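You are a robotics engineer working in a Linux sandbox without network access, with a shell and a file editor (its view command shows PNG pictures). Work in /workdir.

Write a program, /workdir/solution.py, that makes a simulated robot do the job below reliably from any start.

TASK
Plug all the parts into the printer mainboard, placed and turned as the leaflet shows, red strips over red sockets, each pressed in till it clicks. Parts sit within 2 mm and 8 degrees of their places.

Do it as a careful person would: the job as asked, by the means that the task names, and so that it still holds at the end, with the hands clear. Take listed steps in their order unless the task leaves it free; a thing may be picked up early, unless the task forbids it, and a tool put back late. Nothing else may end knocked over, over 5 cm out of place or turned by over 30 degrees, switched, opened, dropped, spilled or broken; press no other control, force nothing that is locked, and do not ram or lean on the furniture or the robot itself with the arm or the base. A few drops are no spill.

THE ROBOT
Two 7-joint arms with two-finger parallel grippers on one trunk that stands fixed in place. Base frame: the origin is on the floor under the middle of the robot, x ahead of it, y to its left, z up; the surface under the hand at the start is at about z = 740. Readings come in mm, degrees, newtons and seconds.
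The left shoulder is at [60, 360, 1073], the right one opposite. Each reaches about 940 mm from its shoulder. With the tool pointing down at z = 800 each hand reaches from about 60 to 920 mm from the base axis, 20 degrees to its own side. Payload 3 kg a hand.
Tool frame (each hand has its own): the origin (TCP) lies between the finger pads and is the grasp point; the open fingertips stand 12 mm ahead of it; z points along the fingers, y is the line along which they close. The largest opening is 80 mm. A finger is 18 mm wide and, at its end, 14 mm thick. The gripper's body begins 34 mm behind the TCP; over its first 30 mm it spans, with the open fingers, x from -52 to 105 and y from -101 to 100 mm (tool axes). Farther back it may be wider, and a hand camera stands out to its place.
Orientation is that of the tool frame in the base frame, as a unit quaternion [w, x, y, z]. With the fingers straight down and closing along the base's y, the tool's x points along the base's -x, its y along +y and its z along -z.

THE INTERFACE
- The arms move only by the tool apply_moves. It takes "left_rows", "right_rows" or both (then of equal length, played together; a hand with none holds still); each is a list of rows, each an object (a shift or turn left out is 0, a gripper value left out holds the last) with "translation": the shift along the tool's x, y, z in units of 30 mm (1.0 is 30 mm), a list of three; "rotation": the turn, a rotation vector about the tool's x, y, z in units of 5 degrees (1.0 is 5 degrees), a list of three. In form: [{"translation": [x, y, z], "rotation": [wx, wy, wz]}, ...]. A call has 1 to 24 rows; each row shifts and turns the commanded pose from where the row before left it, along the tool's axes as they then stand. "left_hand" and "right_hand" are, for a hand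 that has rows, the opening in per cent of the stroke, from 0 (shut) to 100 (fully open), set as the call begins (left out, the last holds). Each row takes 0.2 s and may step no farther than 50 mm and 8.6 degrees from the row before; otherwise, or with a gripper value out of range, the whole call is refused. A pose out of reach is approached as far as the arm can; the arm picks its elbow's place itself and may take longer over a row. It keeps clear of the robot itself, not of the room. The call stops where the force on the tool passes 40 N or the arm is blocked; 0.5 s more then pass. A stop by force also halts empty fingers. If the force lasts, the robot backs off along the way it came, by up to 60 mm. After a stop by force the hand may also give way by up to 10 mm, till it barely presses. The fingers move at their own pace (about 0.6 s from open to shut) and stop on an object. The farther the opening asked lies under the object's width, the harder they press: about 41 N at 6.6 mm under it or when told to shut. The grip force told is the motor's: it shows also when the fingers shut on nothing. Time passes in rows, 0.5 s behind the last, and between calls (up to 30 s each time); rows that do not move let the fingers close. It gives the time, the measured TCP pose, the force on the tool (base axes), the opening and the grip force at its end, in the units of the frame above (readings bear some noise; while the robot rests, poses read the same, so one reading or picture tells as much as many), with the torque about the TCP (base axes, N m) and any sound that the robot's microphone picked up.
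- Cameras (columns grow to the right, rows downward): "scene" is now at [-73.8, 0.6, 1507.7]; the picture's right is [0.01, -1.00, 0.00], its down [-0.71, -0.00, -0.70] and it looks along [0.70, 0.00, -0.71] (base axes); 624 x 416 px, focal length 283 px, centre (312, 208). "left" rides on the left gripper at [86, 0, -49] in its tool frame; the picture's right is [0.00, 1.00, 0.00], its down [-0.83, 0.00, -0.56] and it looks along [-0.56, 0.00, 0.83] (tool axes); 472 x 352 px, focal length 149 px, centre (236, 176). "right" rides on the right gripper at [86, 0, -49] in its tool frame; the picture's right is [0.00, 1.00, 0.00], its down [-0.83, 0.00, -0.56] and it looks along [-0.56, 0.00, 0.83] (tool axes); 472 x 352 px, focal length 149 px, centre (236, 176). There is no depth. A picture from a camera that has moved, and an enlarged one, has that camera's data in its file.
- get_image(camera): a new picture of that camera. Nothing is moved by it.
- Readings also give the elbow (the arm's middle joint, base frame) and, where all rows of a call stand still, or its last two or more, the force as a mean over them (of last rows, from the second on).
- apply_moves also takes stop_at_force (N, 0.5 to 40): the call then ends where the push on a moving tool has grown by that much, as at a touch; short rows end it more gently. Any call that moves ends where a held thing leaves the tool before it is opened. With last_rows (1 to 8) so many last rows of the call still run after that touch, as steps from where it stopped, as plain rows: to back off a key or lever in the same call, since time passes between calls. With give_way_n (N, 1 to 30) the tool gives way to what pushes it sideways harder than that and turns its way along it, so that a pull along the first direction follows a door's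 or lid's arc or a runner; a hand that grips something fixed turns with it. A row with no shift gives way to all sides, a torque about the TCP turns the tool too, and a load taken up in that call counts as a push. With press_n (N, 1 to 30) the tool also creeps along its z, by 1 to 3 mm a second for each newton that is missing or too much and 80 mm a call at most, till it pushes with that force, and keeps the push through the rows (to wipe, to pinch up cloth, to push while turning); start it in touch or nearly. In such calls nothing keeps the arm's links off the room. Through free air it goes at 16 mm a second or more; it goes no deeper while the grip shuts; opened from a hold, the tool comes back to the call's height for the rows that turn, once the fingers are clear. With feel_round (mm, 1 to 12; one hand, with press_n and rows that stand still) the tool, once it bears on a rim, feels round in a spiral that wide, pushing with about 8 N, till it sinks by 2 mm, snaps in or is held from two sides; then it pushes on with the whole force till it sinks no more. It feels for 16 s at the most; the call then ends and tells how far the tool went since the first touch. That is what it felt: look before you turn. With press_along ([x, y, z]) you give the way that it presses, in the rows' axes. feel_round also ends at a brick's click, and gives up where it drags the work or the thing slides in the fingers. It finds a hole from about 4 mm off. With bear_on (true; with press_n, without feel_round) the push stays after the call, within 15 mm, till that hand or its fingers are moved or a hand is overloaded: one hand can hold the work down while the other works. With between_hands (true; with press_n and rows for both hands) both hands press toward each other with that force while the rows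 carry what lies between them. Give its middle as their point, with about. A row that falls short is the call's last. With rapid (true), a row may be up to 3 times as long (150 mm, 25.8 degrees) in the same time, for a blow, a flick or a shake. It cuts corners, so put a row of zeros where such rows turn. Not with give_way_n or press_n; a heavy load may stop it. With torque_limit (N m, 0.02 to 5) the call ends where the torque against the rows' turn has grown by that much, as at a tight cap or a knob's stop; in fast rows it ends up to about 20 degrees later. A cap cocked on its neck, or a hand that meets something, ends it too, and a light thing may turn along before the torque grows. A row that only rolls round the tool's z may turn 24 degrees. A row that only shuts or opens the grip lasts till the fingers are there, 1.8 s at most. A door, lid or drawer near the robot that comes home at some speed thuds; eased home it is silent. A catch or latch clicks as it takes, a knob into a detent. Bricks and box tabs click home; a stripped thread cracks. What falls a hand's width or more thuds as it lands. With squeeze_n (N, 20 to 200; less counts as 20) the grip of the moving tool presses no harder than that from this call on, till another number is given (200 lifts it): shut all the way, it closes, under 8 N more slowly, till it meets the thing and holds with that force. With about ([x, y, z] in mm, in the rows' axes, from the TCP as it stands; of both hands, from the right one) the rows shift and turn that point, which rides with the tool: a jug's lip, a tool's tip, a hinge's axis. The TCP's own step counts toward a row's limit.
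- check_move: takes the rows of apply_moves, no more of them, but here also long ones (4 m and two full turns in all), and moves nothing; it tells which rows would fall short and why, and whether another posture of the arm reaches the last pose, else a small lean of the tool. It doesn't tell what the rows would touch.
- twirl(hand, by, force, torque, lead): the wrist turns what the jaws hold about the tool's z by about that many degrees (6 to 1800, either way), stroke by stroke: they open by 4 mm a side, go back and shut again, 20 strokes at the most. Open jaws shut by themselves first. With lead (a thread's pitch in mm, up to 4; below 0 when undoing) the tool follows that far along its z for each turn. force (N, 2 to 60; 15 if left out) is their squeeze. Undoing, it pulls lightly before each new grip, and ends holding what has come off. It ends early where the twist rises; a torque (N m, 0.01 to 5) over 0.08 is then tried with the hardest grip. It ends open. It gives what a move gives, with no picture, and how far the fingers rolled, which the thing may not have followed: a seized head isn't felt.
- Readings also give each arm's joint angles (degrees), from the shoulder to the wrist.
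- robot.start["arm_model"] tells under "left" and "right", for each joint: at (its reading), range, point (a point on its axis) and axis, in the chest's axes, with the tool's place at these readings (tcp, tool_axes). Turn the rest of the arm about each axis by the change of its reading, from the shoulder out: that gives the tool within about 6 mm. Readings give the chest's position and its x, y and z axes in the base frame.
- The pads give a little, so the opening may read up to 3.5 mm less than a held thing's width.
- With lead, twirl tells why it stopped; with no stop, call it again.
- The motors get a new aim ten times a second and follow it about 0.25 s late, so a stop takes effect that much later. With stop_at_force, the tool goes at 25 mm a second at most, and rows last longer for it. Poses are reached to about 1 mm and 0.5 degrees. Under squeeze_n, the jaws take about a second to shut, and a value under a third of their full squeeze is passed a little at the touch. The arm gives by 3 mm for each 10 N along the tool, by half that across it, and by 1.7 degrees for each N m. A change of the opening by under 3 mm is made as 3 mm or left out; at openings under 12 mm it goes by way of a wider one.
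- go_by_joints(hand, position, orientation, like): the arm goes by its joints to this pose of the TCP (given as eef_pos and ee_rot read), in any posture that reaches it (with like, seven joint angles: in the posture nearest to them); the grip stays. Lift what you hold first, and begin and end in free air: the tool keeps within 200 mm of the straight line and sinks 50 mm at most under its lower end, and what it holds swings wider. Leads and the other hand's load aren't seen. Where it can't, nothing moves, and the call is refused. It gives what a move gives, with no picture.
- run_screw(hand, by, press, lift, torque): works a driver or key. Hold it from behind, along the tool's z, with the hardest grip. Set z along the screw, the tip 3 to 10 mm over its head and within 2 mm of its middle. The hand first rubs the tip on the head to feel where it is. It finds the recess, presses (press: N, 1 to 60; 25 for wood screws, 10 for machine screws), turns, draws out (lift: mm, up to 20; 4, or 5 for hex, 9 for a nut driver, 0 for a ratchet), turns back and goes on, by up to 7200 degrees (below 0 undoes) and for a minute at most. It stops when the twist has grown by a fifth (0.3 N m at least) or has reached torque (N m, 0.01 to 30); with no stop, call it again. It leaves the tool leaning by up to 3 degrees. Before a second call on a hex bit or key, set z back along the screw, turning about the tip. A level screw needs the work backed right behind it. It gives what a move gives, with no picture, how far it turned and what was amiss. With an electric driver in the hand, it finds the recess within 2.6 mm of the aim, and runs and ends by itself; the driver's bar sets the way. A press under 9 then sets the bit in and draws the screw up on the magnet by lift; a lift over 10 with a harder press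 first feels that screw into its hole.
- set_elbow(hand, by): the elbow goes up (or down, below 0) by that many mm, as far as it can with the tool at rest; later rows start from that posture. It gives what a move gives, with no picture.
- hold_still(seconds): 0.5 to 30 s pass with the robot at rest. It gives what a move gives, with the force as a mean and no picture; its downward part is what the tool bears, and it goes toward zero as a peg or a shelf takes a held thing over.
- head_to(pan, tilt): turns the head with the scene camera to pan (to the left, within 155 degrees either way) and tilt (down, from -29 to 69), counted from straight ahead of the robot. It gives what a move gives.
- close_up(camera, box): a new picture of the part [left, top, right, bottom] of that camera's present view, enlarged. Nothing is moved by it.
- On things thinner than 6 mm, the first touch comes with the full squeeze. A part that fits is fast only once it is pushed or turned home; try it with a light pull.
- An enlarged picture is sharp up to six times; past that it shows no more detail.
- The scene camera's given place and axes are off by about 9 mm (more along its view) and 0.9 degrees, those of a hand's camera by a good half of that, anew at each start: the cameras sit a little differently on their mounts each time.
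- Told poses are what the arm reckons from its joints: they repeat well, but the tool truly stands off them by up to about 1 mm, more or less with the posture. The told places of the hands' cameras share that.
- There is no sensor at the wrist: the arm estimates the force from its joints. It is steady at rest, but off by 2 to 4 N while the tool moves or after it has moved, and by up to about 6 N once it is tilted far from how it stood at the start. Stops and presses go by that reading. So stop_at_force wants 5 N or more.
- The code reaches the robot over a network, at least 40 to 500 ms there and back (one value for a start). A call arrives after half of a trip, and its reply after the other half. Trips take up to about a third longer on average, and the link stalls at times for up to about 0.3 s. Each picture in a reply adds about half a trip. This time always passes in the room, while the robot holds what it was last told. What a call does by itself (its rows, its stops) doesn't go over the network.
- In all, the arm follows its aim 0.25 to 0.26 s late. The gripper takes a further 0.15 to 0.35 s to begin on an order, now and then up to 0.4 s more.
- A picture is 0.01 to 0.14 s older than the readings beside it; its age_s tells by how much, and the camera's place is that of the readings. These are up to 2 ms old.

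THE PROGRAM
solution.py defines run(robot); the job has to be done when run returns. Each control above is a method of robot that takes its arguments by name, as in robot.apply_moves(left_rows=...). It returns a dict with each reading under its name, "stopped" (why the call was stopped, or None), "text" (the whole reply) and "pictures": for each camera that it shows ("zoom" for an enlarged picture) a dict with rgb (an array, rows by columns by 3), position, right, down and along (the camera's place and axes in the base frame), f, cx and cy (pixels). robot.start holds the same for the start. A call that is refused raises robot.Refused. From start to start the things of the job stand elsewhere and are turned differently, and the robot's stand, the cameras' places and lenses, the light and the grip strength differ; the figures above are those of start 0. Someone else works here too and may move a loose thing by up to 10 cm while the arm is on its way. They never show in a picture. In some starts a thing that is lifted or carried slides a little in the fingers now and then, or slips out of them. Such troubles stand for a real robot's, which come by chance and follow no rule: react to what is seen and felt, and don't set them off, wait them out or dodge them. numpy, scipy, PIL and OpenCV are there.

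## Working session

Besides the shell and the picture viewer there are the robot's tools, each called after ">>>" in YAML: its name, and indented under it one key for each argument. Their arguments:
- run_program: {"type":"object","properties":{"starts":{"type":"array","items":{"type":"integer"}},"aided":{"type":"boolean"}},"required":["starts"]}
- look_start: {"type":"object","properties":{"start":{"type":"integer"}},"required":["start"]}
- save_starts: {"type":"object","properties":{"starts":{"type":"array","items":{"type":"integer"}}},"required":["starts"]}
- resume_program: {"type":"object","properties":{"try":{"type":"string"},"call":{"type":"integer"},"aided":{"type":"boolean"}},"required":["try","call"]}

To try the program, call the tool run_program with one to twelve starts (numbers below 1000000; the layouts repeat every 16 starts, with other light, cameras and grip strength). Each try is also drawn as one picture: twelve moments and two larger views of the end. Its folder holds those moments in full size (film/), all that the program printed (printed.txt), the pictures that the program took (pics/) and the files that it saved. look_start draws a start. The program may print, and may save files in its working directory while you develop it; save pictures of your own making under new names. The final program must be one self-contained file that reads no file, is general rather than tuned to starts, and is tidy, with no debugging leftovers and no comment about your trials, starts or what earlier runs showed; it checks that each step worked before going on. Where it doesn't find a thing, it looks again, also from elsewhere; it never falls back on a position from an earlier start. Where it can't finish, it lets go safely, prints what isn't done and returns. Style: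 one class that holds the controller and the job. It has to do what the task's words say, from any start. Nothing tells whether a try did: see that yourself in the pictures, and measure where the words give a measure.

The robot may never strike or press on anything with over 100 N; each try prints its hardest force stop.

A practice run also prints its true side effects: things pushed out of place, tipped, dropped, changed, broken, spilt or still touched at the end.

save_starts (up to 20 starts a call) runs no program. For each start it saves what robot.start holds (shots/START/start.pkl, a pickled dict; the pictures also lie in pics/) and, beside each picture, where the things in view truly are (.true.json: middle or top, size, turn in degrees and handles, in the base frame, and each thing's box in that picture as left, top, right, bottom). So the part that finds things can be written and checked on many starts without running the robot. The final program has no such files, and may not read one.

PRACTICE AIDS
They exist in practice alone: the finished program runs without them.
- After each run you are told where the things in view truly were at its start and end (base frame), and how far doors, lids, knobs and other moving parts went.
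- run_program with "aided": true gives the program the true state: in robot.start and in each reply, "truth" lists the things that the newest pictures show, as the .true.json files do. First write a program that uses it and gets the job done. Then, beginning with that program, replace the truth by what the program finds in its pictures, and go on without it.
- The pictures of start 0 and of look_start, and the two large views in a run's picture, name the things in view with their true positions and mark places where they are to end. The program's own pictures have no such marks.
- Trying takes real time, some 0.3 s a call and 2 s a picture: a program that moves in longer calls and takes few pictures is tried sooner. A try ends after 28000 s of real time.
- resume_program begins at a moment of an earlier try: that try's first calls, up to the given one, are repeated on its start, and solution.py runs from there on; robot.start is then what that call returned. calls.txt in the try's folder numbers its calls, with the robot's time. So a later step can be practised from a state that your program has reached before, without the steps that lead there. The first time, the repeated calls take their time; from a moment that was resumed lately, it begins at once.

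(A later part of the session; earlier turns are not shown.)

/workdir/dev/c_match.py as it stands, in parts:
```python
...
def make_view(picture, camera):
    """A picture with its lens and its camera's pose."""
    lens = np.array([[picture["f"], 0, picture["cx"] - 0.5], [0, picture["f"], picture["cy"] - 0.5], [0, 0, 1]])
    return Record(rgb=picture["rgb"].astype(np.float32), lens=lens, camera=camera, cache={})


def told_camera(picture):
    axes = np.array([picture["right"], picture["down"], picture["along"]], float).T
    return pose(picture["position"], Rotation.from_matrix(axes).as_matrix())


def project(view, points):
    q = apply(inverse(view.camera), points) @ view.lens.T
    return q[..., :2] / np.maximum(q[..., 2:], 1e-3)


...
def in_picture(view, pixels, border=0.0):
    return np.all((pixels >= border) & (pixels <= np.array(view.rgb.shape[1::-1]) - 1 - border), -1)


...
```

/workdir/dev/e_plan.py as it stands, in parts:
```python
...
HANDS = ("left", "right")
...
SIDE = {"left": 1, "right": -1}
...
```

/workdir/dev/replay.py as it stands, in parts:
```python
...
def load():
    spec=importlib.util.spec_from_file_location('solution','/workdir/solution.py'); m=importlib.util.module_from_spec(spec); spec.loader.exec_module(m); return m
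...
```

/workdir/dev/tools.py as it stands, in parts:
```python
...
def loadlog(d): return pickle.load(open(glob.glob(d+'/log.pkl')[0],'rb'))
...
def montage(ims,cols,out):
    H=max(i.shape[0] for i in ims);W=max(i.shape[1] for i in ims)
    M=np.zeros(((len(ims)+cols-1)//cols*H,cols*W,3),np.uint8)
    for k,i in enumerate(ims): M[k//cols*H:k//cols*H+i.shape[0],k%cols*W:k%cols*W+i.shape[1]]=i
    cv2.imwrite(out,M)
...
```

View /workdir/runs/010_start1/shots0.png

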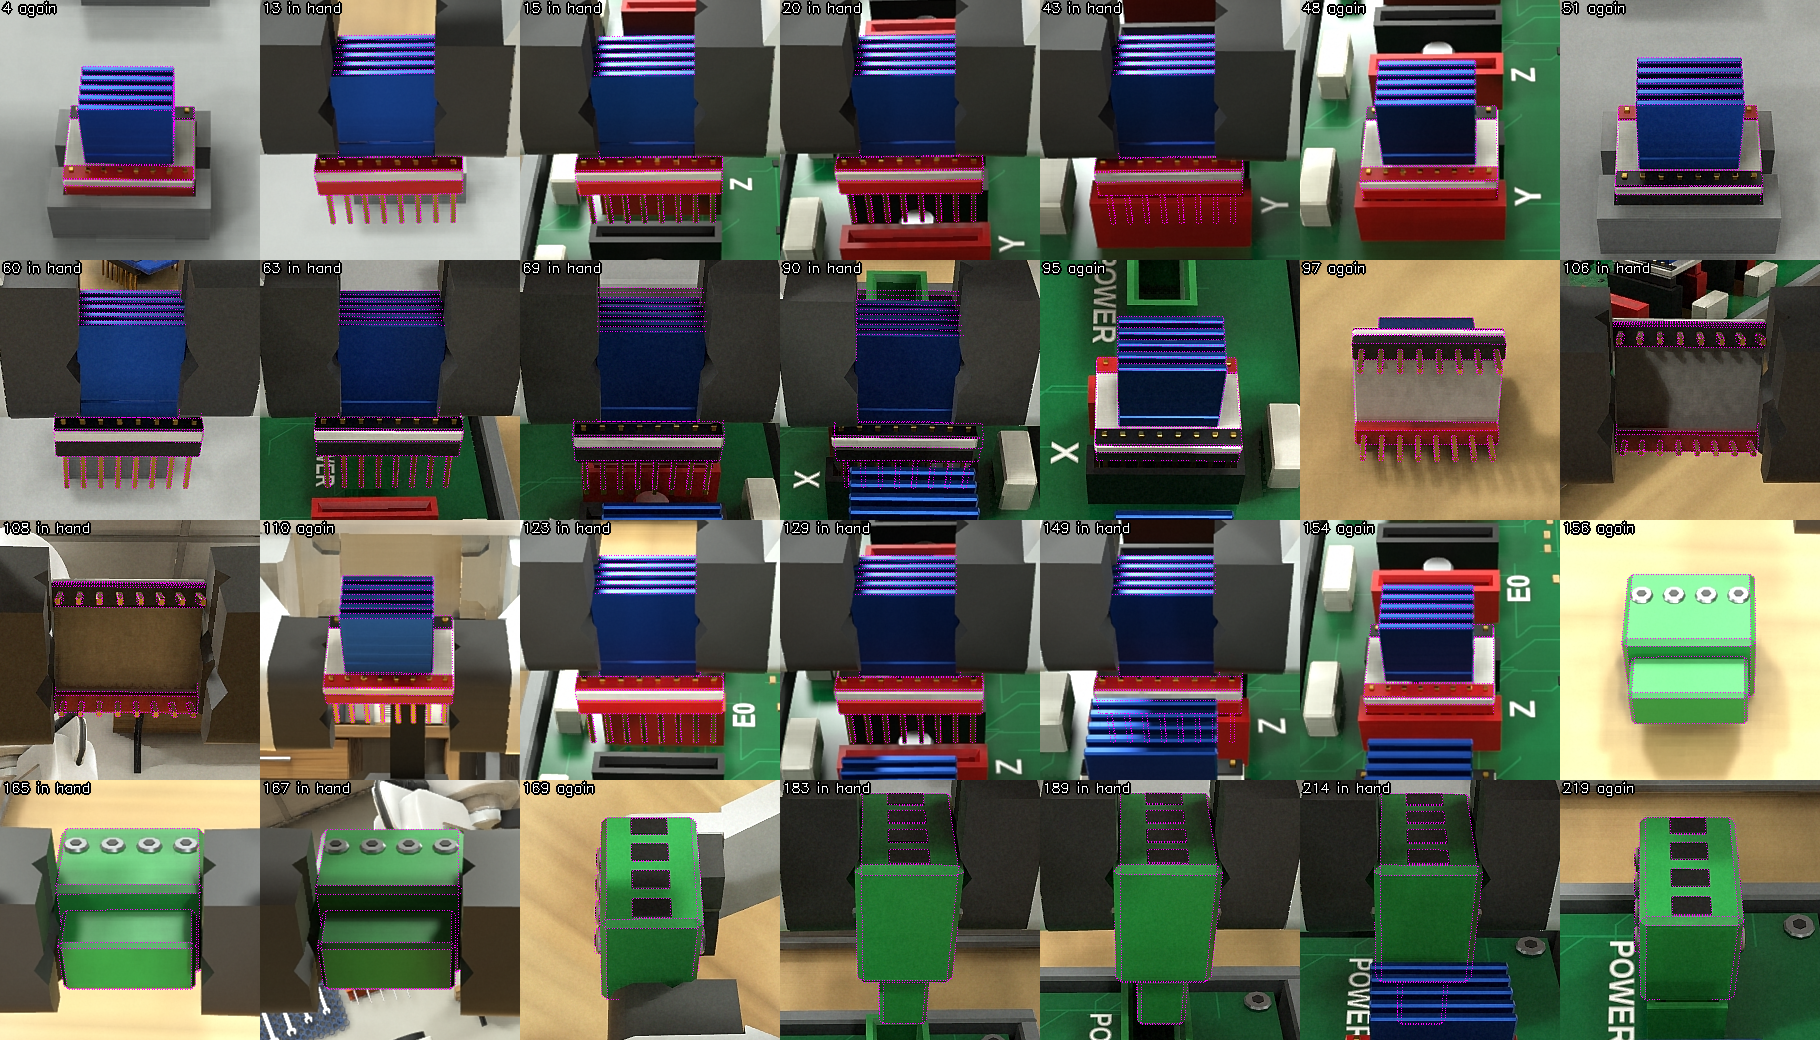

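```bash
cd /workdir && cut -c1-170 runs/010_start1/debug.txt | tail -n +151 | grep -v "None \[\] \[\]" ; echo; cut -c1-170 runs/010_start12/debug.txt | grep -v "None \[\] \[\]" | head -70; python3 - <<'E'
import pickle
L=pickle.load(open('runs/010_start1/log.pkl','rb'))
for n in (41,88,270): print(L[n][2]['text'], [k for k in L[n][2]]); print()
L=pickle.load(open('runs/010_start12/log.pkl','rb'))
print(L[-1][2]['text'])
E
```

```text
[314 421] 12 [ 0.38 -0.13 -0.57] [ 0.05 -0.21  0.09] [-4.0, 1.0, 10.9] None ['heard: snap'] []
[315 421] in hand left blue fuse 0.58 17.87 4.40 [-2.24 -0.5   1.31] [-1.02  0.72 -0.97]
[320 427] again blue fuse 0.55 114.02 [-0.43 -0.34  0.36] [ 0.49 -0.14 -0.89]
[320 427] PLAN memory card [585.07 228.94 755.44] left direct 12 15.86 12.00 0 [ 0.   -0.02 17.  ] [ 0.  0. -1.]
[322 430] again memory card 0.84 8.30 [ 0.38 -0.08  0.59] [ 0.13 -0.11 -0.1 ]
[329 440] gripped 1.50 2.20 30.70 [-1.0, -0.5, 1.8]
[331 443] in hand left memory card 0.84 12.16 1.50 [ 0.23 -0.21 -0.06] [ 0.26 -0.09 -0.78]
[333 446] in hand left memory card 0.61 22.90 1.50 [-0.34 -0.22 -0.85] [ 0.48 -0.54 -1.02]
[334 446] board 0.70 [ 0.48  0.88 -0.45] [ 0.04 -0.06  0.16]
[339 452] in hand left memory card 0.59 24.24 1.50 [0.09 0.09 0.7 ] [-0.02 -1.64  0.48]
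[340 452] board 0.62 [-0.35  0.33  0.15] [-0.08  0.02 -0.12]
[359 474] 14 [0.49 0.39 3.05] [-0.07  0.14 -0.04] [-4.2, 1.7, 9.3] None ['heard: snap'] []
[360 474] in hand left memory card 0.55 42.04 1.50 [-0.27 -0.38 -0.13] [-1.52  0.49 -0.5 ]
[365 480] again memory card 0.67 23.58 [0.57 0.01 0.48] [0.43 0.16 0.36]

[1 0] PLAN stepper driver [637.19 -89.89 751.24] left direct 4 16.50 22.00 0 [ 0.   0.  17.4] [ 0.  0. -1.]
[4 8] again stepper driver 0.81 219.75 [ 0.73 -0.22 -0.18] [-0.25 -0.19  0.26]
[9 17] gripped 13.00 14.00 42.80 [0.1, 0.7, 2.7]
[11 20] in hand left stepper driver 0.74 204.31 13.00 [-0.36 -0.42  0.23] [0.26 0.52 0.16]
[13 22] in hand left stepper driver 0.72 201.90 13.00 [ 0.28 -0.08 -0.11] [-0.06 -0.86 -0.33]
[14 22] board 0.72 [ 0.01 -0.19 -0.54] [0.08 0.05 0.54]
[19 29] in hand left stepper driver 0.67 201.52 13.00 [0.09 0.04 0.03] [ 0.47 -0.5   0.84]
[20 29] board 0.66 [ 0.4   0.15 -0.  ] [ 0.04 -0.03  0.01]
[40 53] 15 [-0.54  0.03 -0.54] [ 0.08  0.07 -0.05] [-7.1, 1.9, 16.0] None ['heard: snap'] []
[41 53] in hand left stepper driver 0.67 182.29 13.00 [ 0.38 -0.25 -0.18] [-0.18 -0.28  0.09]
[46 60] again stepper driver 0.77 251.18 [-0.37 -0.07 -0.97] [-0.14 -0.64 -0.24]
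[46 60] PLAN stepper driver [712.87 -89.87 751.24] right direct 3 15.56 22.00 0 [ 0.   0.  17.4] [-0.  0. -1.]
[49 68] again stepper driver 0.77 239.35 [-0.79  0.24  0.32] [ 0.05  0.37 -0.13]
[56 79] gripped 13.00 14.00 42.90 [1.0, 0.6, 0.8]
[58 82] in hand right stepper driver 0.76 199.76 13.00 [ 0.56 -0.32  0.39] [-0.11 -0.36  0.02]
[61 89] in hand right stepper driver 0.58 167.65 13.00 [ 1.54 -0.15  1.34] [-1.03  0.87  1.36]
[62 89] board 0.60 [-1.02  0.38  0.31] [ 0.05 -0.25 -0.48]
[67 96] in hand right stepper driver 0.65 174.60 13.00 [-2.28  0.22 -1.77] [ 0.98  0.03 -1.22]
[68 96] board 0.57 [-0.35 -0.2   0.15] [-0.14 -0.    0.03]
[88 120] 15 [-0.48  1.02 -0.73] [-0.12  0.27  0.19] [-10.3, -9.5, 28.2] None ['heard: snap'] []
[89 120] in hand right stepper driver 0.45 101.85 13.00 [-0.05  0.28  0.07] [-0.67  0.35  0.17]
[94 128] again stepper driver 0.63 241.02 [-0.18  1.45 -1.04] [0.04 1.08 0.14]
[94 128] PLAN stepper driver [495.06  12.68 747.91] right pass 2 10.36 28.40 0 [ 3.65 -0.   -8.21] [-0.91  0.    0.41]
[96 133] again stepper driver 0.73 174.08 [ 0.88 -0.17 -0.17] [0.08 2.02 0.3 ]
[103 144] gripped 19.40 20.40 42.50 [1.6, 0.8, -0.8]
[105 146] in hand right stepper driver 0.67 122.94 19.40 [ 0.02 -0.15 -0.47] [-0.15 -0.78  0.25]
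[107 151] in hand right stepper driver 0.67 -74.23 19.40 [-1.13 -0.04  0.52] [-0.02 -0.96 -0.14]
[107 151] pass 22.00 0.61 10.00
[109 157] again stepper driver 0.64 206.43 [0.22 0.28 0.03] [-0.01 -0.17  0.06]
[116 168] taken 13.00 14.00 [1.6, -2.1, -1.0] [2.0, -0.1, -0.1]
[122 180] in hand left stepper driver 0.67 202.56 13.00 [ 0.07 -0.2   0.17] [ 0.36 -0.41  0.66]
[123 180] board 0.75 [ 0.7   1.72 -0.33] [-0.03  0.21  0.79]
[128 186] in hand left stepper driver 0.67 194.32 13.00 [0.12 0.15 0.04] [-0.03 -0.66  0.09]
[129 186] board 0.72 [-0.03 -0.23 -0.47] [ 0.13 -0.09  0.08]
[150 212] 16 [-0.29  0.49 -0.34] [ 0.27 -0.29  0.05] [-11.4, 2.6, 35.3] None ['heard: snap'] []
[151 212] in hand left stepper driver 0.62 186.65 13.00 [ 0.17 -0.37  0.08] [-0.42 -0.68 -0.12]
[156 220] again stepper driver 0.75 231.56 [-0.88 -0.43 -0.19] [ 0.23 -0.63  0.04]
[156 220] PLAN wireless module [559.64 -64.28 745.87] left direct 5 12.61 42.00 0 [ 0.  0. 10.] [ 0.  0. -1.]
[158 223] again wireless module 0.69 366.65 [ 0.17  0.6  -0.55] [-0.05 -0.12  0.3 ]
[164 234] gripped 33.00 34.00 43.80 [-0.2, -0.3, 0.5]
[166 236] in hand left wireless module 0.75 170.93 33.00 [-0.51 -0.07  0.13] [0.34 0.35 0.4 ]
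[168 240] in hand left wireless module 0.68 225.64 33.00 [-0.14  0.08  0.1 ] [0.46 0.18 0.32]
[169 240] board 0.64 [-1.88 -0.9   0.15] [-0.13  0.1   0.17]
[174 246] in hand left wireless module 0.71 226.28 33.00 [ 0.33 -0.03 -0.2 ] [-0.16 -0.11 -0.14]
[175 246] board 0.64 [-0.07  0.09  0.15] [ 0.09 -0.04 -0.19]
[193 268] 13 [ 0.02  0.77 -0.93] [0.42 0.07 0.19] [-9.5, 6.5, 30.4] None ['heard: snap'] []
[194 268] in hand left wireless module 0.65 244.02 32.80 [-0.04 -0.01  0.58] [ 0.14  0.11 -0.08]
[199 276] again wireless module 0.65 391.00 [-0.49  0.05  0.  ] [ 0.25 -0.21 -0.25]
[199 276] no plan terminal block
[199 276] no plan yellow fuse
[199 276] PLAN blue fuse [676.87 420.55 752.28] left direct 10 15.84 13.50 0 [ 0.  0. 14.] [ 0.  0. -1.]
Traceback (most recent call last):
  File "solution.py", line 1327, in run
    (experiment if 'experiment' in globals() else Assembly.run)(STATE.job)
    ~~~~~~~~~~~~~~~~~~~~~~~~~~~~~~~~~~~~~~~~~~~~~~~~~~~~~~~~~~~^^^^^^^^^^^
  File "solution.py", line 1339, in experiment
    for k in (DRIVER,DRIVER,DRIVER,WIRELESS,TERMINAL,FUSES[0],FUSES[1],CARD): self.do_step(k)
                                                                              ~~~~~~~~~~~~^^^
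  File "solution.py", line 1269, in do_step
    self.pick(plan.hand, plan.part, plan.grasp)
    ~~~~~~~~~^^^^^^^^^^^^^^^^^^^^^^^^^^^^^^^^^^
  File "solution.py", line 1190, in pick
    self.bring(hand, part.pose @ grasp.tool @ shift(z=-HOVER), grasp.opening)
    ~~~~~~~~~~^^^^^^^^^^^^^^^^^^^^^^^^^^^^^^^^^^^^^^^^^^^^^^^^^^^^^^^^^^^^^^^
  File "solution.py", line 947, in bring
    self.travel(None if opening is None else {hand: opening}, **{hand: goal})
    ~~~~~~~~~~~^^^^^^^^^^^^^^^^^^^^^^^^^^^^^^^^^^^^^^^^^^^^^^^^^^^^^^^^^^^^^^
  File "solution.py", line 937, in travel
    raise RuntimeError(f"the {hand} arm fell short")
RuntimeError: the left arm fell short
time: 53.3
left_eef_pos: [633.9, 63.5, 777.1]
left_ee_rot: [0.007, 0.71, 0.704, 0.006]
left_wrist_force: [-13.9, 5.6, 36.4]
left_wrist_torque: [0.03, 0.33, -0.06]
left_grip_width: 13.2
left_grasp_force: 30.9
left_joint angles: [10.1, 43.7, 17.8, 103.5, -22.0, 35.2, -49.3]
left_elbow: [326.0, 286.9, 1247.0]
right_eef_pos: [398.3, -469.4, 910.5]
right_ee_rot: [0.001, 0.259, 0.966, 0.003]
right_wrist_force: [0.3, 0.0, -1.3]
right_wrist_torque: [0.01, 0.03, 0.01]
right_grip_width: 80.0
right_grasp_force: 0.0
right_joint angles: [-7.3, -15.8, -11.9, 163.5, -5.6, 32.0, 15.9]
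right_elbow: [49.8, -375.9, 1398.8]
left joints allow a turn about the tool's z of: [180.0, -210.0]
chest position: [-1.0, -0.1, 1073.1]
chest axes: [[1.0, 0.0, 0.001], [0.0, 1.0, 0.0], [-0.001, 0.0, 1.0]]
head pan, tilt: [9.4, 49.0]
heard: snap ['stopped', 'text', 'time', 'left_eef_pos', 'left_ee_rot', 'left_wrist_force', 'left_wrist_torque', 'left_grip_width', 'left_grasp_force', 'left_joint angles', 'left_elbow', 'right_eef_pos', 'right_ee_rot', 'right_wrist_force', 'right_wrist_torque', 'right_grip_width', 'right_grasp_force', 'right_joint angles', 'right_elbow', "left joints allow a turn about the tool's z of", 'chest position', 'chest axes', 'head pan, tilt', 'heard', 'pictures']

time: 118.2
left_eef_pos: [400.8, 470.2, 908.4]
left_ee_rot: [0.002, -0.259, 0.966, -0.002]
left_wrist_force: [-0.2, -0.7, 1.5]
left_wrist_torque: [-0.02, 0.01, 0.09]
left_grip_width: 20.2
left_grasp_force: 0.0
left_joint angles: [-16.7, -14.9, -1.5, 163.3, -0.2, 31.4, 12.1]
left_elbow: [58.0, 362.2, 1399.9]
right_eef_pos: [635.4, 95.8, 778.4]
right_ee_rot: [-0.034, -0.705, 0.707, -0.042]
right_wrist_force: [-0.5, -1.4, 5.9]
right_wrist_torque: [0.04, 0.03, 0.17]
right_grip_width: 13.2
right_grasp_force: 31.0
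right_joint angles: [22.3, 61.1, 25.1, 71.0, -32.6, 58.2, -34.7]
right_elbow: [335.8, -209.1, 1160.1]
right joints allow a turn about the tool's z of: [180.0, -180.0]
chest position: [-0.0, -0.1, 1073.1]
chest axes: [[1.0, 0.0, 0.0], [0.0, 1.0, 0.0], [0.0, 0.0, 1.0]]
head pan, tilt: [9.4, 49.0]
stops so far: 1, the hardest at 51 N
stopped in row 2 (right hand): the force on the tool passed its limit at 51 N (the readings are from after the stop); the commanded pose is now the measured one ['stopped', 'text', 'time', 'left_eef_pos', 'left_ee_rot', 'left_wrist_force', 'left_wrist_torque', 'left_grip_width', 'left_grasp_force', 'left_joint angles', 'left_elbow', 'right_eef_pos', 'right_ee_rot', 'right_wrist_force', 'right_wrist_torque', 'right_grip_width', 'right_grasp_force', 'right_joint angles', 'right_elbow', "right joints allow a turn about the tool's z of", 'chest position', 'chest axes', 'head pan, tilt', 'stops so far', 'stopped in row 2 (right hand)', 'pictures']

time: 370.6
left_eef_pos: [563.3, 126.5, 779.7]
left_ee_rot: [0.008, 0.711, 0.703, -0.009]
left_wrist_force: [-1.1, -0.3, 2.2]
left_wrist_torque: [0.24, 0.04, -0.04]
left_grip_width: 4.4
left_grasp_force: 31.1
left_joint angles: [9.5, 31.8, 13.7, 124.8, -14.2, 24.5, -56.5]
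left_elbow: [288.0, 302.0, 1300.1]
right_eef_pos: [400.8, -469.4, 909.6]
right_ee_rot: [0.001, 0.256, 0.967, -0.002]
right_wrist_force: [0.7, 1.2, -1.4]
right_wrist_torque: [-0.14, -0.01, -0.08]
right_grip_width: 27.5
right_grasp_force: 0.0
right_joint angles: [-145.3, 25.8, 120.5, 161.3, -37.5, 38.6, 38.5]
right_elbow: [18.0, -474.9, 1375.9]
left joints allow a turn about the tool's z of: [180.0, -220.0]
chest position: [-0.0, -0.1, 1073.1]
chest axes: [[1.0, 0.0, 0.0], [0.0, 1.0, 0.0], [0.0, 0.0, 1.0]]
head pan, tilt: [9.4, 49.0]
heard: snap
stops so far: 2, the hardest at 58 N
stopped in row 2 (left hand): the force on the tool passed its limit at 58 N (the readings are from after the stop); the commanded pose is now the measured one ['stopped', 'text', 'time', 'left_eef_pos', 'left_ee_rot', 'left_wrist_force', 'left_wrist_torque', 'left_grip_width', 'left_grasp_force', 'left_joint angles', 'left_elbow', 'right_eef_pos', 'right_ee_rot', 'right_wrist_force', 'right_wrist_torque', 'right_grip_width', 'right_grasp_force', 'right_joint angles', 'right_elbow', "left joints allow a turn about the tool's z of", 'chest position', 'chest axes', 'head pan, tilt', 'heard', 'stops so far', 'stopped in row 2 (left hand)', 'pictures']

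time: 278.8
left_eef_pos: [676.9, 421.4, 797.2]
left_ee_rot: [0.0, 0.707, 0.707, -0.01]
left_wrist_force: [-0.4, 0.2, -0.4]
left_wrist_torque: [-0.16, -0.1, -0.23]
left_grip_width: 13.7
left_grasp_force: 0.0
left_joint angles: [13.1, 38.3, -19.2, 109.4, 21.3, 36.6, -109.7]
left_elbow: [316.0, 328.1, 1273.1]
right_eef_pos: [400.6, -469.5, 912.2]
right_ee_rot: [0.001, 0.258, 0.966, -0.003]
right_wrist_force: [0.2, 1.5, -0.7]
right_wrist_torque: [-0.04, 0.1, 0.0]
right_grip_width: 29.4
right_grasp_force: 0.1
right_joint angles: [-151.4, 23.1, 127.6, 161.8, -31.7, 37.0, 34.7]
right_elbow: [23.0, -455.0, 1383.1]
left joints allow a turn about the tool's z of: [150.0, -250.0]
chest position: [-0.0, -0.2, 1073.0]
chest axes: [[1.0, 0.0001, 0.0], [-0.0001, 1.0, 0.0], [0.0, 0.0, 1.0]]
head pan, tilt: [15.6, 48.0]
```

View /workdir/runs/010_start1/film.png

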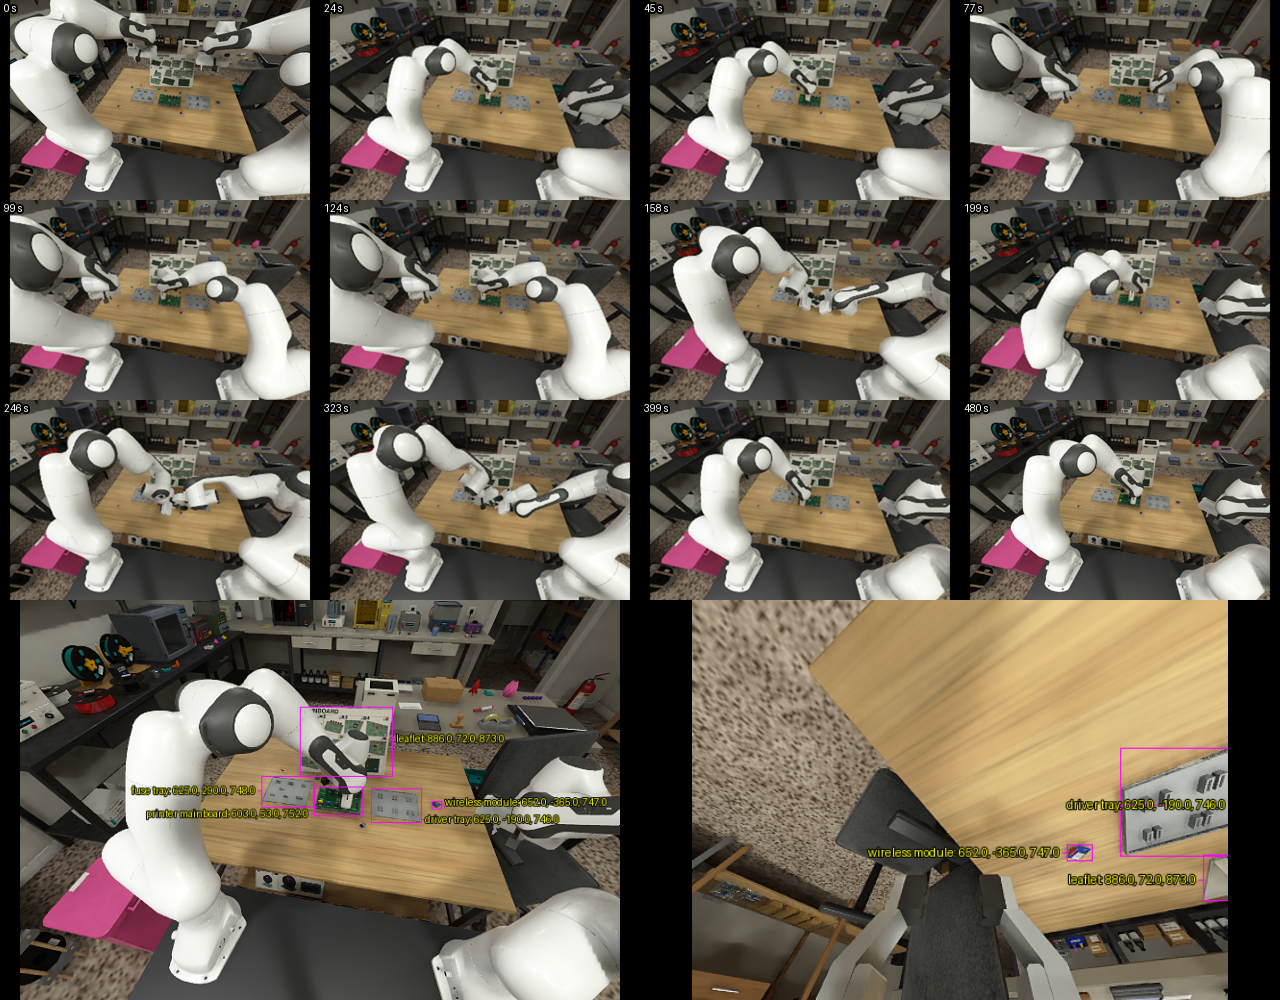

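```bash
cd /workdir
cat dev/tools.py; cat runs/009_start12/debug.txt | cut -c1-220; cat runs/009_start0/debug.txt | cut -c1-200 | head -12
```

```text
import json,cv2,numpy as np,glob,pickle
np.set_printoptions(precision=2,suppress=True,linewidth=200)
def loadpic(f):
    d=json.load(open(f.replace('.png','.json')))
    for k in('position','right','down','along'): d[k]=np.array(d[k],float)
    d['rgb']=cv2.imread(f)[:,:,::-1].copy(); return d
def loadlog(d): return pickle.load(open(glob.glob(d+'/log.pkl')[0],'rb'))
def rect(p,O,U,V,ur,vr,s=6,grid=10,C=None,A=None):
    C=p['position'] if C is None else C
    A=np.array([p['right'],p['down'],p['along']]) if A is None else A
    u,v=np.meshgrid(np.arange(ur[0],ur[1],1/s),np.arange(vr[1],vr[0],-1/s))
    P=np.array(O)+u[...,None]*np.array(U)+v[...,None]*np.array(V)
    q=(P-C)@A.T
    im=cv2.remap(p['rgb'],(p['f']*q[...,0]/q[...,2]+p['cx']-.5).astype('f4'),(p['f']*q[...,1]/q[...,2]+p['cy']-.5).astype('f4'),cv2.INTER_CUBIC)[:,:,::-1].copy()
    if grid:
        ov=im.copy()
        for g in np.arange(np.ceil(ur[0]/grid)*grid,ur[1],grid):
            x=int(round((g-ur[0])*s)); cv2.line(ov,(x,0),(x,im.shape[0]),(255,0,255),1); cv2.putText(im,'%g'%g,(x+1,10),0,.35,(255,255,255),1);cv2.putText(ov,'%g'%g,(x+1,10),0,.35,(255,255,255),1)
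        for g in np.arange(np.ceil(vr[0]/grid)*grid,vr[1],grid):
            y=int(round((vr[1]-g)*s)); cv2.line(ov,(0,y),(im.shape[1],y),(255,0,255),1); cv2.putText(im,'%g'%g,(0,y-1),0,.35,(255,255,255),1);cv2.putText(ov,'%g'%g,(0,y-1),0,.35,(255,255,255),1)
        im=cv2.addWeighted(im,.55,ov,.45,0)
    return im
def montage(ims,cols,out):
    H=max(i.shape[0] for i in ims);W=max(i.shape[1] for i in ims)
    M=np.zeros(((len(ims)+cols-1)//cols*H,cols*W,3),np.uint8)
    for k,i in enumerate(ims): M[k//cols*H:k//cols*H+i.shape[0],k%cols*W:k%cols*W+i.shape[1]]=i
    cv2.imwrite(out,M)
def overlay(shape,T,view,others=(),z=2,matches=None,crop=None):
    from c_match import edge_samples
    im=cv2.resize(view.rgb.clip(0,255).astype('u1')[:,:,::-1],None,fx=z,fy=z,interpolation=cv2.INTER_CUBIC)
    e=edge_samples(shape,T,view,2.5,others)
    P=((e.pixels+.5)*z-.5).round().astype(int)
    for u,v in P:
        if z>=3: im[v:v+2,u:u+2]=(255,0,255)
        else: im[v,u]=(255,0,255)
    if crop and len(P):
        c=(P.min(0)+P.max(0))//2; h=int(crop*z//2); c=np.clip(c,h,np.maximum(h,np.array(im.shape[1::-1])-h))
        im=im[c[1]-h:c[1]+h,c[0]-h:c[0]+h]
    return np.ascontiguousarray(im[::-1,::-1])
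def calibrate_params(build,P,items,free,scales=(2,2,1,1,1),anchor=0.3,verbose=True):
    """items: list of dict(view,T); each has its own pose. Fits free params of P."""
    from c_match import match_edges,project,edge_jacobian,make_shape,apply,pose,turn
    P=dict(P)
    for sc in scales:
        S=make_shape(build(P)); dC=[]
        for k in free:
            Q=dict(P);Q[k]+=.01; dC.append((np.vstack([c for _,c in build(Q)])-S.corners)/.01)
        dC=np.array(dC).reshape(len(free),-1,3); n=len(free); blocks=[]
        for i,it in enumerate(items):
            for view in it['views']:
                m=match_edges(S,it['T'],view,sc,it.get('others',()))
                if not len(m.points): continue
                Jp=edge_jacobian(view,apply(it['T'],m.points),m.normals,it['T'][:3,3])
                d=dC[:,m.edges[:,0]]*(1-m.share[:,None])+dC[:,m.edges[:,1]]*m.share[:,None]
                Jq=np.einsum('knc,nc->nk',d,Jp[:,:3]@it['T'][:3,:3])
                blocks.append((i,np.c_[Jq,Jp]/sc,m.offsets/sc,m.contrast*m.quality**2))
        x=np.zeros(n+6*len(items))
        for width in (4,2.5,1.5,1,.7,.7):
            H=np.diag([5.]*n+([anchor]*3+[.05]*3)*len(items)); g=np.zeros(len(x)); rs=[];ws=[]
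            for i,J,o,w in blocks:
                idx=np.r_[np.arange(n),n+6*i+np.arange(6)]; r=o-J@x[idx]
                W=w/(1+(r/width)**2)**2; H[np.ix_(idx,idx)]+=J.T@(J*W[:,None]); g[idx]+=J.T@(W*o); rs.append(r);ws.append(w)
            x=np.linalg.solve(H,g)
        for k,d in zip(free,x): P[k]+=d
        for i,it in enumerate(items):
            s=x[n+6*i:n+6*i+6]; it['T']=pose(it['T'][:3,3]+s[:3],turn(*s[3:])[:3,:3]@it['T'][:3,:3])
        rs=np.concatenate(rs);ws=np.concatenate(ws)
        if verbose: print('scale',sc,'median |r| %.3f'%np.median(np.abs(rs[ws>.4])),'good',(ws>.4).sum(),len(ws))
    print({k:round(float(P[k]),2) for k in free})
    return P
[3 2] fingers left 0.56 [ 0.19 -6.21  2.86] [-0.09  0.    0.03]
[4 2] fingers right 0.49 [-4.58 -3.77 -0.49] [ 0.05  0.   -0.02]
[7 6] rough mainboard [618.45 163.31 740.  ] -91.14
[7 6] rough leaflet [821.38 182.35 740.  ] -98.11
[7 6] rough driver tray [675.45 -91.65 740.  ] -89.21
[7 6] rough fuse tray [672.25 390.7  740.  ] -89.65
[10 16] board left 0.72 [618.71 163.02 739.69] [ -0.     0.   -90.69] [ 0.22 -0.39  0.03]
[13 25] board right 0.68 [618.58 163.86 740.55] [ -0.    -0.   -91.23] [-0.29 -0.08 -0.05]
[26 44] refit leaflet 0.65 [815.49 183.79 739.24] -99.23
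[26 44] refit driver tray 0.50 [674.66 -89.71 739.68] -90.13
[26 44] refit fuse tray 0.32 [674.47 389.94 740.38] -89.81
[26 44] spots 31
[30 52] inspect blue [686.9  429.71 750.  ] 272 [('stepper driver', (0.18), 60), ('wireless module', (0.16), 31), ('blue fuse', (0.69), 150)]
[30 52]   -> blue fuse [676.9  420.58 755.3 ] 0.76
[34 61] inspect yellow [641.88 341.61 750.  ] 172 [('yellow fuse', (0.38), 130), ('memory card', (0.71), 137)]
[34 61]   -> memory card [635.36 327.35 759.41] 0.48
[38 68] inspect green [662.17 243.71 750.  ] 118 [('terminal block', (0.36), 186)]
[42 75] inspect green [537.48 373.51 750.  ] 540 [('terminal block', (0.72), 380)]
[42 75]   -> terminal block [538.24 375.26 745.48] 89.82
[46 81] inspect green [562.27 498.1  750.  ] 373 [('terminal block', (0.23), 317)]
[50 87] inspect yellow [718.77 560.17 750.  ] 91 [('yellow fuse', (0.33), 45)]
[54 94] inspect red [747.82 296.28 750.  ] 238 [('stepper driver', (0.23), 49), ('wireless module', (0.14), 9), ('red fuse', (0.38), 172)]
[58 101] inspect green [630.5  243.92 750.  ] 34 [('terminal block', (0.32), 178)]
[62 106] inspect green [627.91 224.39 750.  ] 26 [('terminal block', (0.34), 173)]
[66 113] inspect orange [528.45 486.09 750.  ] 21 [('heater relay', (0.41), 126)]
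[66 113]   -> heater relay [528.93 484.34 743.6 ] 89.36
[71 124] inspect blue [558.24 -67.3  750.  ] 297 [('stepper driver', (0.32), 67), ('wireless module', (0.83), 454)]
[71 124]   -> wireless module [559.64 -64.29 746.44] 0.25
[75 130] inspect blue [635.38 -87.67 750.  ] 129 [('stepper driver', (0.74), 177)]
[75 130]   -> stepper driver [637.19 -89.9  756.49] 0.16
[79 136] inspect blue [714.85 -86.16 750.  ] 141 [('stepper driver', (0.74), 189)]
[79 136]   -> stepper driver [712.87 -89.89 756.49] 0.30
[83 143] inspect blue [ 822.14 -145.    750.  ] 132 [('stepper driver', (0.64), 169)]
[83 143]   -> stepper driver [ 822.36 -151.62  747.07] 104.75
[87 152] inspect blue [865.17 -81.89 750.  ] 195 [('stepper driver', (0.59), 211)]
[87 152]   -> stepper driver [872.13 -82.06 746.94] 104.56
[91 160] inspect blue [485.21   6.23 750.  ] 193 [('stepper driver', (0.54), 233)]
[91 160]   -> stepper driver [490.68  10.24 746.36] 107.20
[3 2] fingers left 0.45 [ 2.28 -1.07  3.34] [ 0.23 -0.   -0.11]
[4 2] fingers right 0.55 [-1.09 -0.58  1.91] [ 0.02  0.   -0.03]
[7 5] rough mainboard [ 328.67 -370.7   740.  ] -131.23
[7 5] rough leaflet [ 271.38 -695.57  740.  ] -131.23
[7 5] rough driver tray [  49.14 -671.92  740.  ] -131.23
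[7 5] rough fuse tray [ 658.53 -183.59  740.  ] -128.75
Traceback (most recent call last):
  File "solution.py", line 1163, in run
    (experiment if 'experiment' in globals() else Assembly.run)(STATE.job)
    ~~~~~~~~~~~~~~~~~~~~~~~~~~~~~~~~~~~~~~~~~~~~~~~~~~~~~~~~~~~^^^^^^^^^^^
  File "solution.py", line 1113, in run
    self.calibrate_on_board(hand)
```

```bash
cd /workdir/dev && python3 - <<'E'
from tools import *
import pickle
ims=[]
for r in ('009_start0','009_start5','009_start1','009_start12'):
    L=loadlog('../runs/'+r)
    for k in (5,6):
        ims.append(L[k][2]['pictures']['zoom']['rgb'][::-1,::-1,::-1])
for s in range(16):
    st=pickle.load(open('../shots/%d/start.pkl'%s,'rb'))
    h='left' if s%2 else 'right'
    if s<8: ims.append(st['pictures'][h]['rgb'][::-1,::-1,::-1])
montage(ims,4,'/tmp/m.png')
E
```

```text
(no output)
```

View /tmp/m.png

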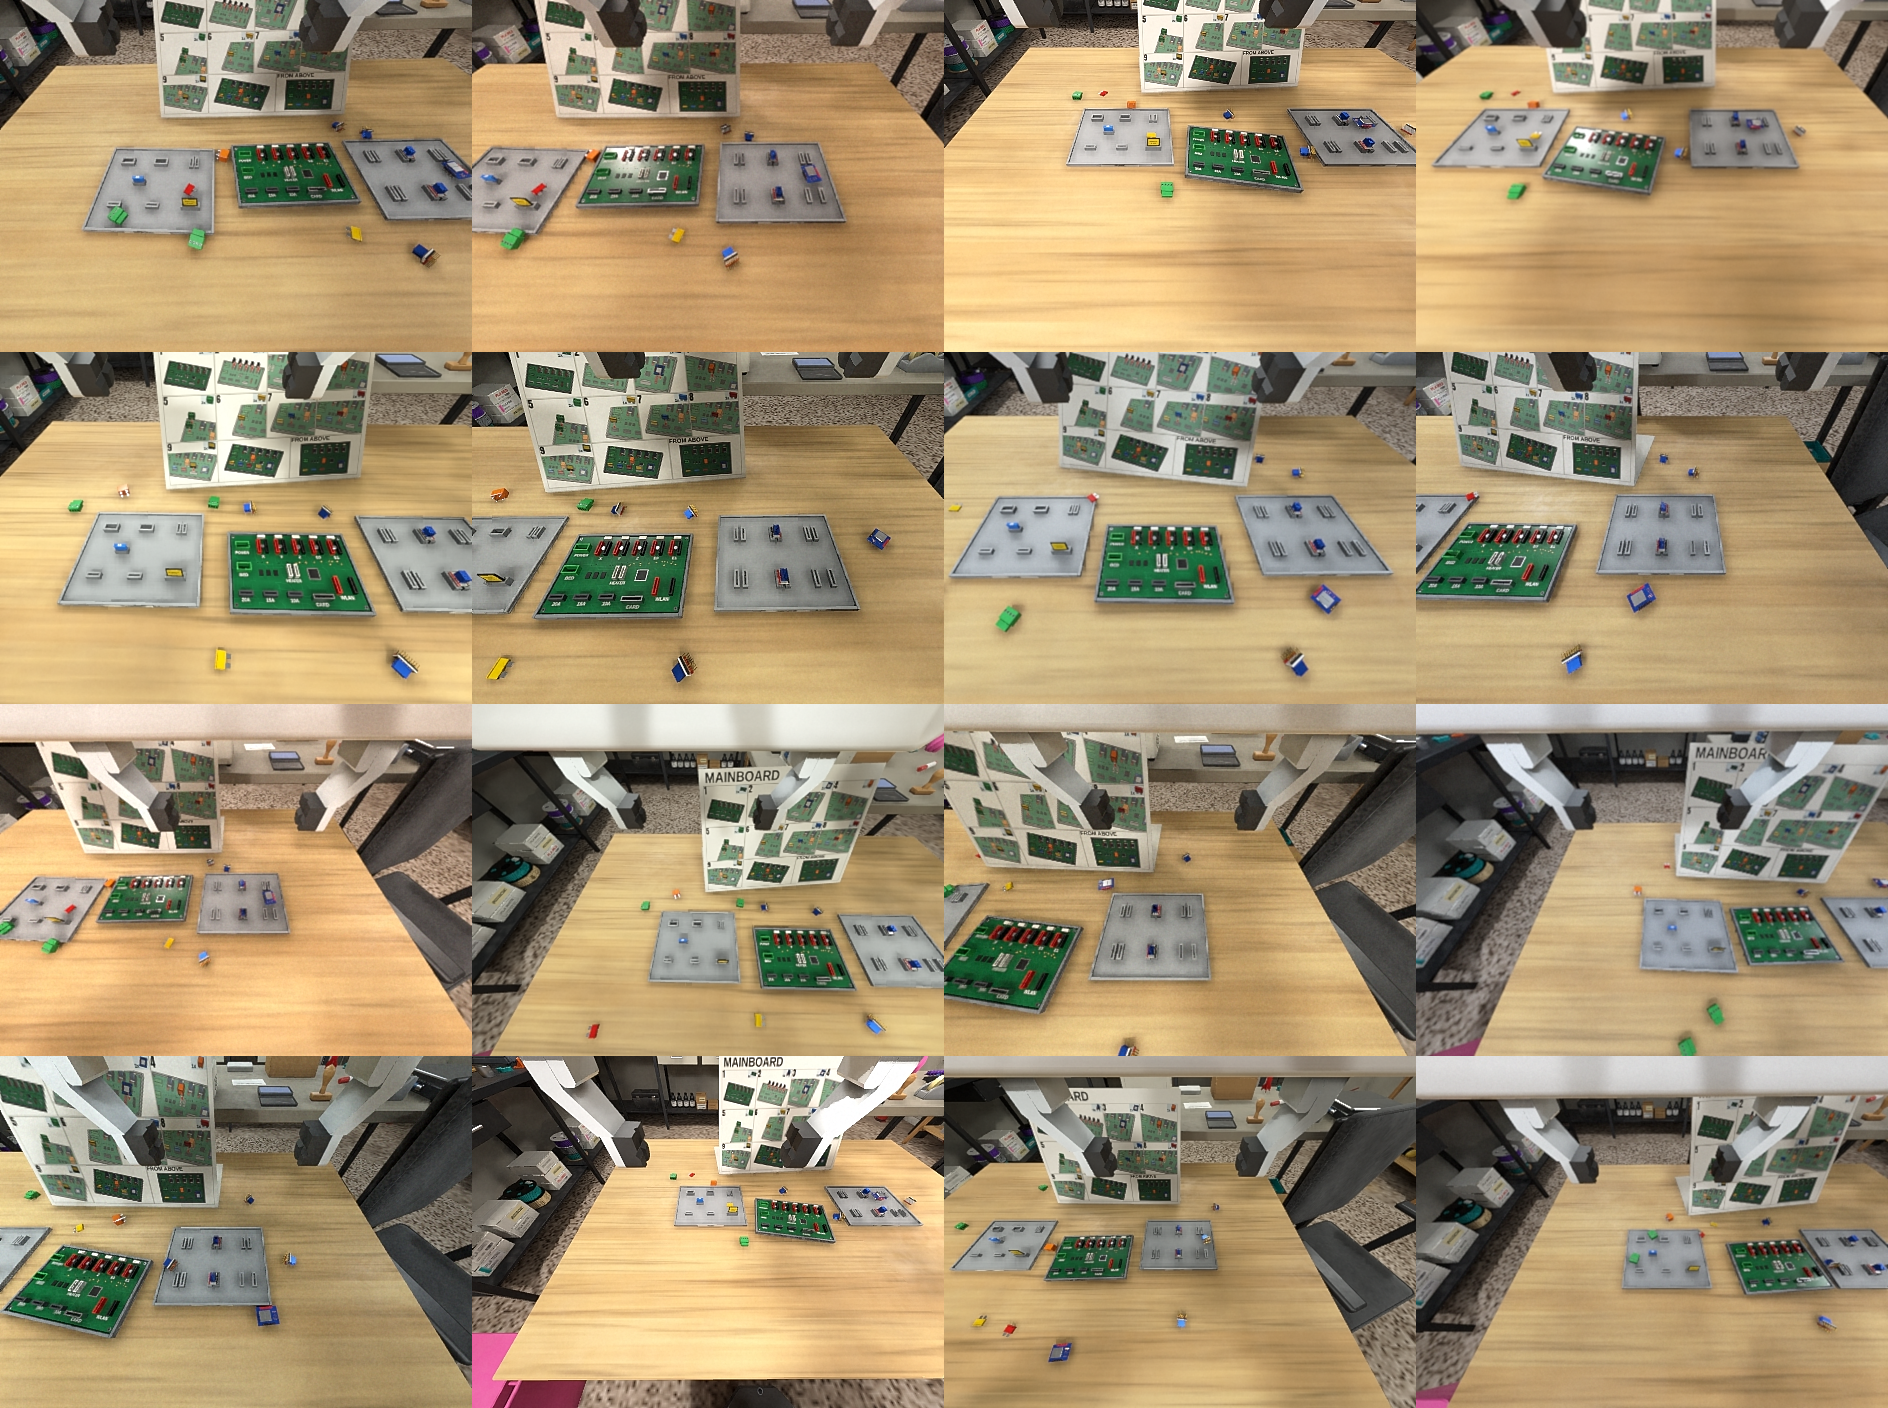

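```bash
cd /workdir/dev && cat ../shots/0/pics/000_left.true.json | head -c 700; echo; python3 - <<'E'
from tools import *
from e_plan import *
import pickle,json
for s in range(16):
    st=pickle.load(open('../shots/%d/start.pkl'%s,'rb'))
    for h in HANDS:
        p=st['pictures'][h]; v=make_view(p,told_camera(p))
        tr=json.load(open('../shots/%d/pics/000_%s.true.json'%(s,h)))
        tr=tr if isinstance(tr,list) else tr.get('things',tr)
        def med(c,r):
            g=np.stack(np.meshgrid(np.arange(-r[0],r[0],3.),np.arange(-r[1],r[1],3.)),-1).reshape(-1,2)+c[:2]
            px=project(v,np.c_[g,np.full(len(g),c[2])]); px=px[in_picture(v,px)].round().astype(int)
            return np.median(v.rgb[px[:,1],px[:,0]],0)
        b=[t for t in tr if t['name']=='printer mainboard'][0]; t=[t for t in tr if t['name']==('fuse tray' if h=='left' else 'driver tray')][0]
        w=med(np.array([500,100*SIDE[h],740]),(130,300)); B=med(np.array(b['middle']),(50,80)); T=med(np.array(t['middle']),(70,90))
        g=np.array([1.2,1,.66])*w[1]/w
        hsv=lambda c:cv2.cvtColor((c/255).astype('f4')[None,None],cv2.COLOR_RGB2HSV)[0,0]
        print(s,h[0],w,w/w[1],'tray',T/T[1],T*g/T[1],'board',hsv(B),hsv(B*g))
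E
```

```text
{"time_s": 0.0, "things": [{"name": "printer mainboard", "centre": [682.0, 38.0, 752.0], "size": [196.0, 126.0, 24.0], "yaw": -89.0, "tilt": 0, "foot_top_z": [740.0, 764.0], "box": [100, 137, 186, 180]}, {"name": "stepper driver", "centre": [775.0, -149.0, 747.0], "size": [16.0, 20.0, 22.0], "yaw": 168.0, "tilt": 105, "foot_top_z": [737.0, 758.0], "box": [94, 182, 104, 190]}, {"name": "stepper driver", "centre": [713.0, -190.0, 757.0], "size": [16.0, 20.0, 22.0], "yaw": 90.0, "tilt": 0, "foot_top_z": [746.0, 768.0], "box": [65, 168, 77, 176]}, {"name": "stepper driver", "centre": [795.0, -100.0, 747.0], "size": [16.0, 20.0, 22.0], "yaw": 29.0, "tilt": 105, "foot_top_z": [737.0, 758.0], "box"Traceback (most recent call last):
  File "<stdin>", line 15, in <module>
KeyError: 'middle'
```

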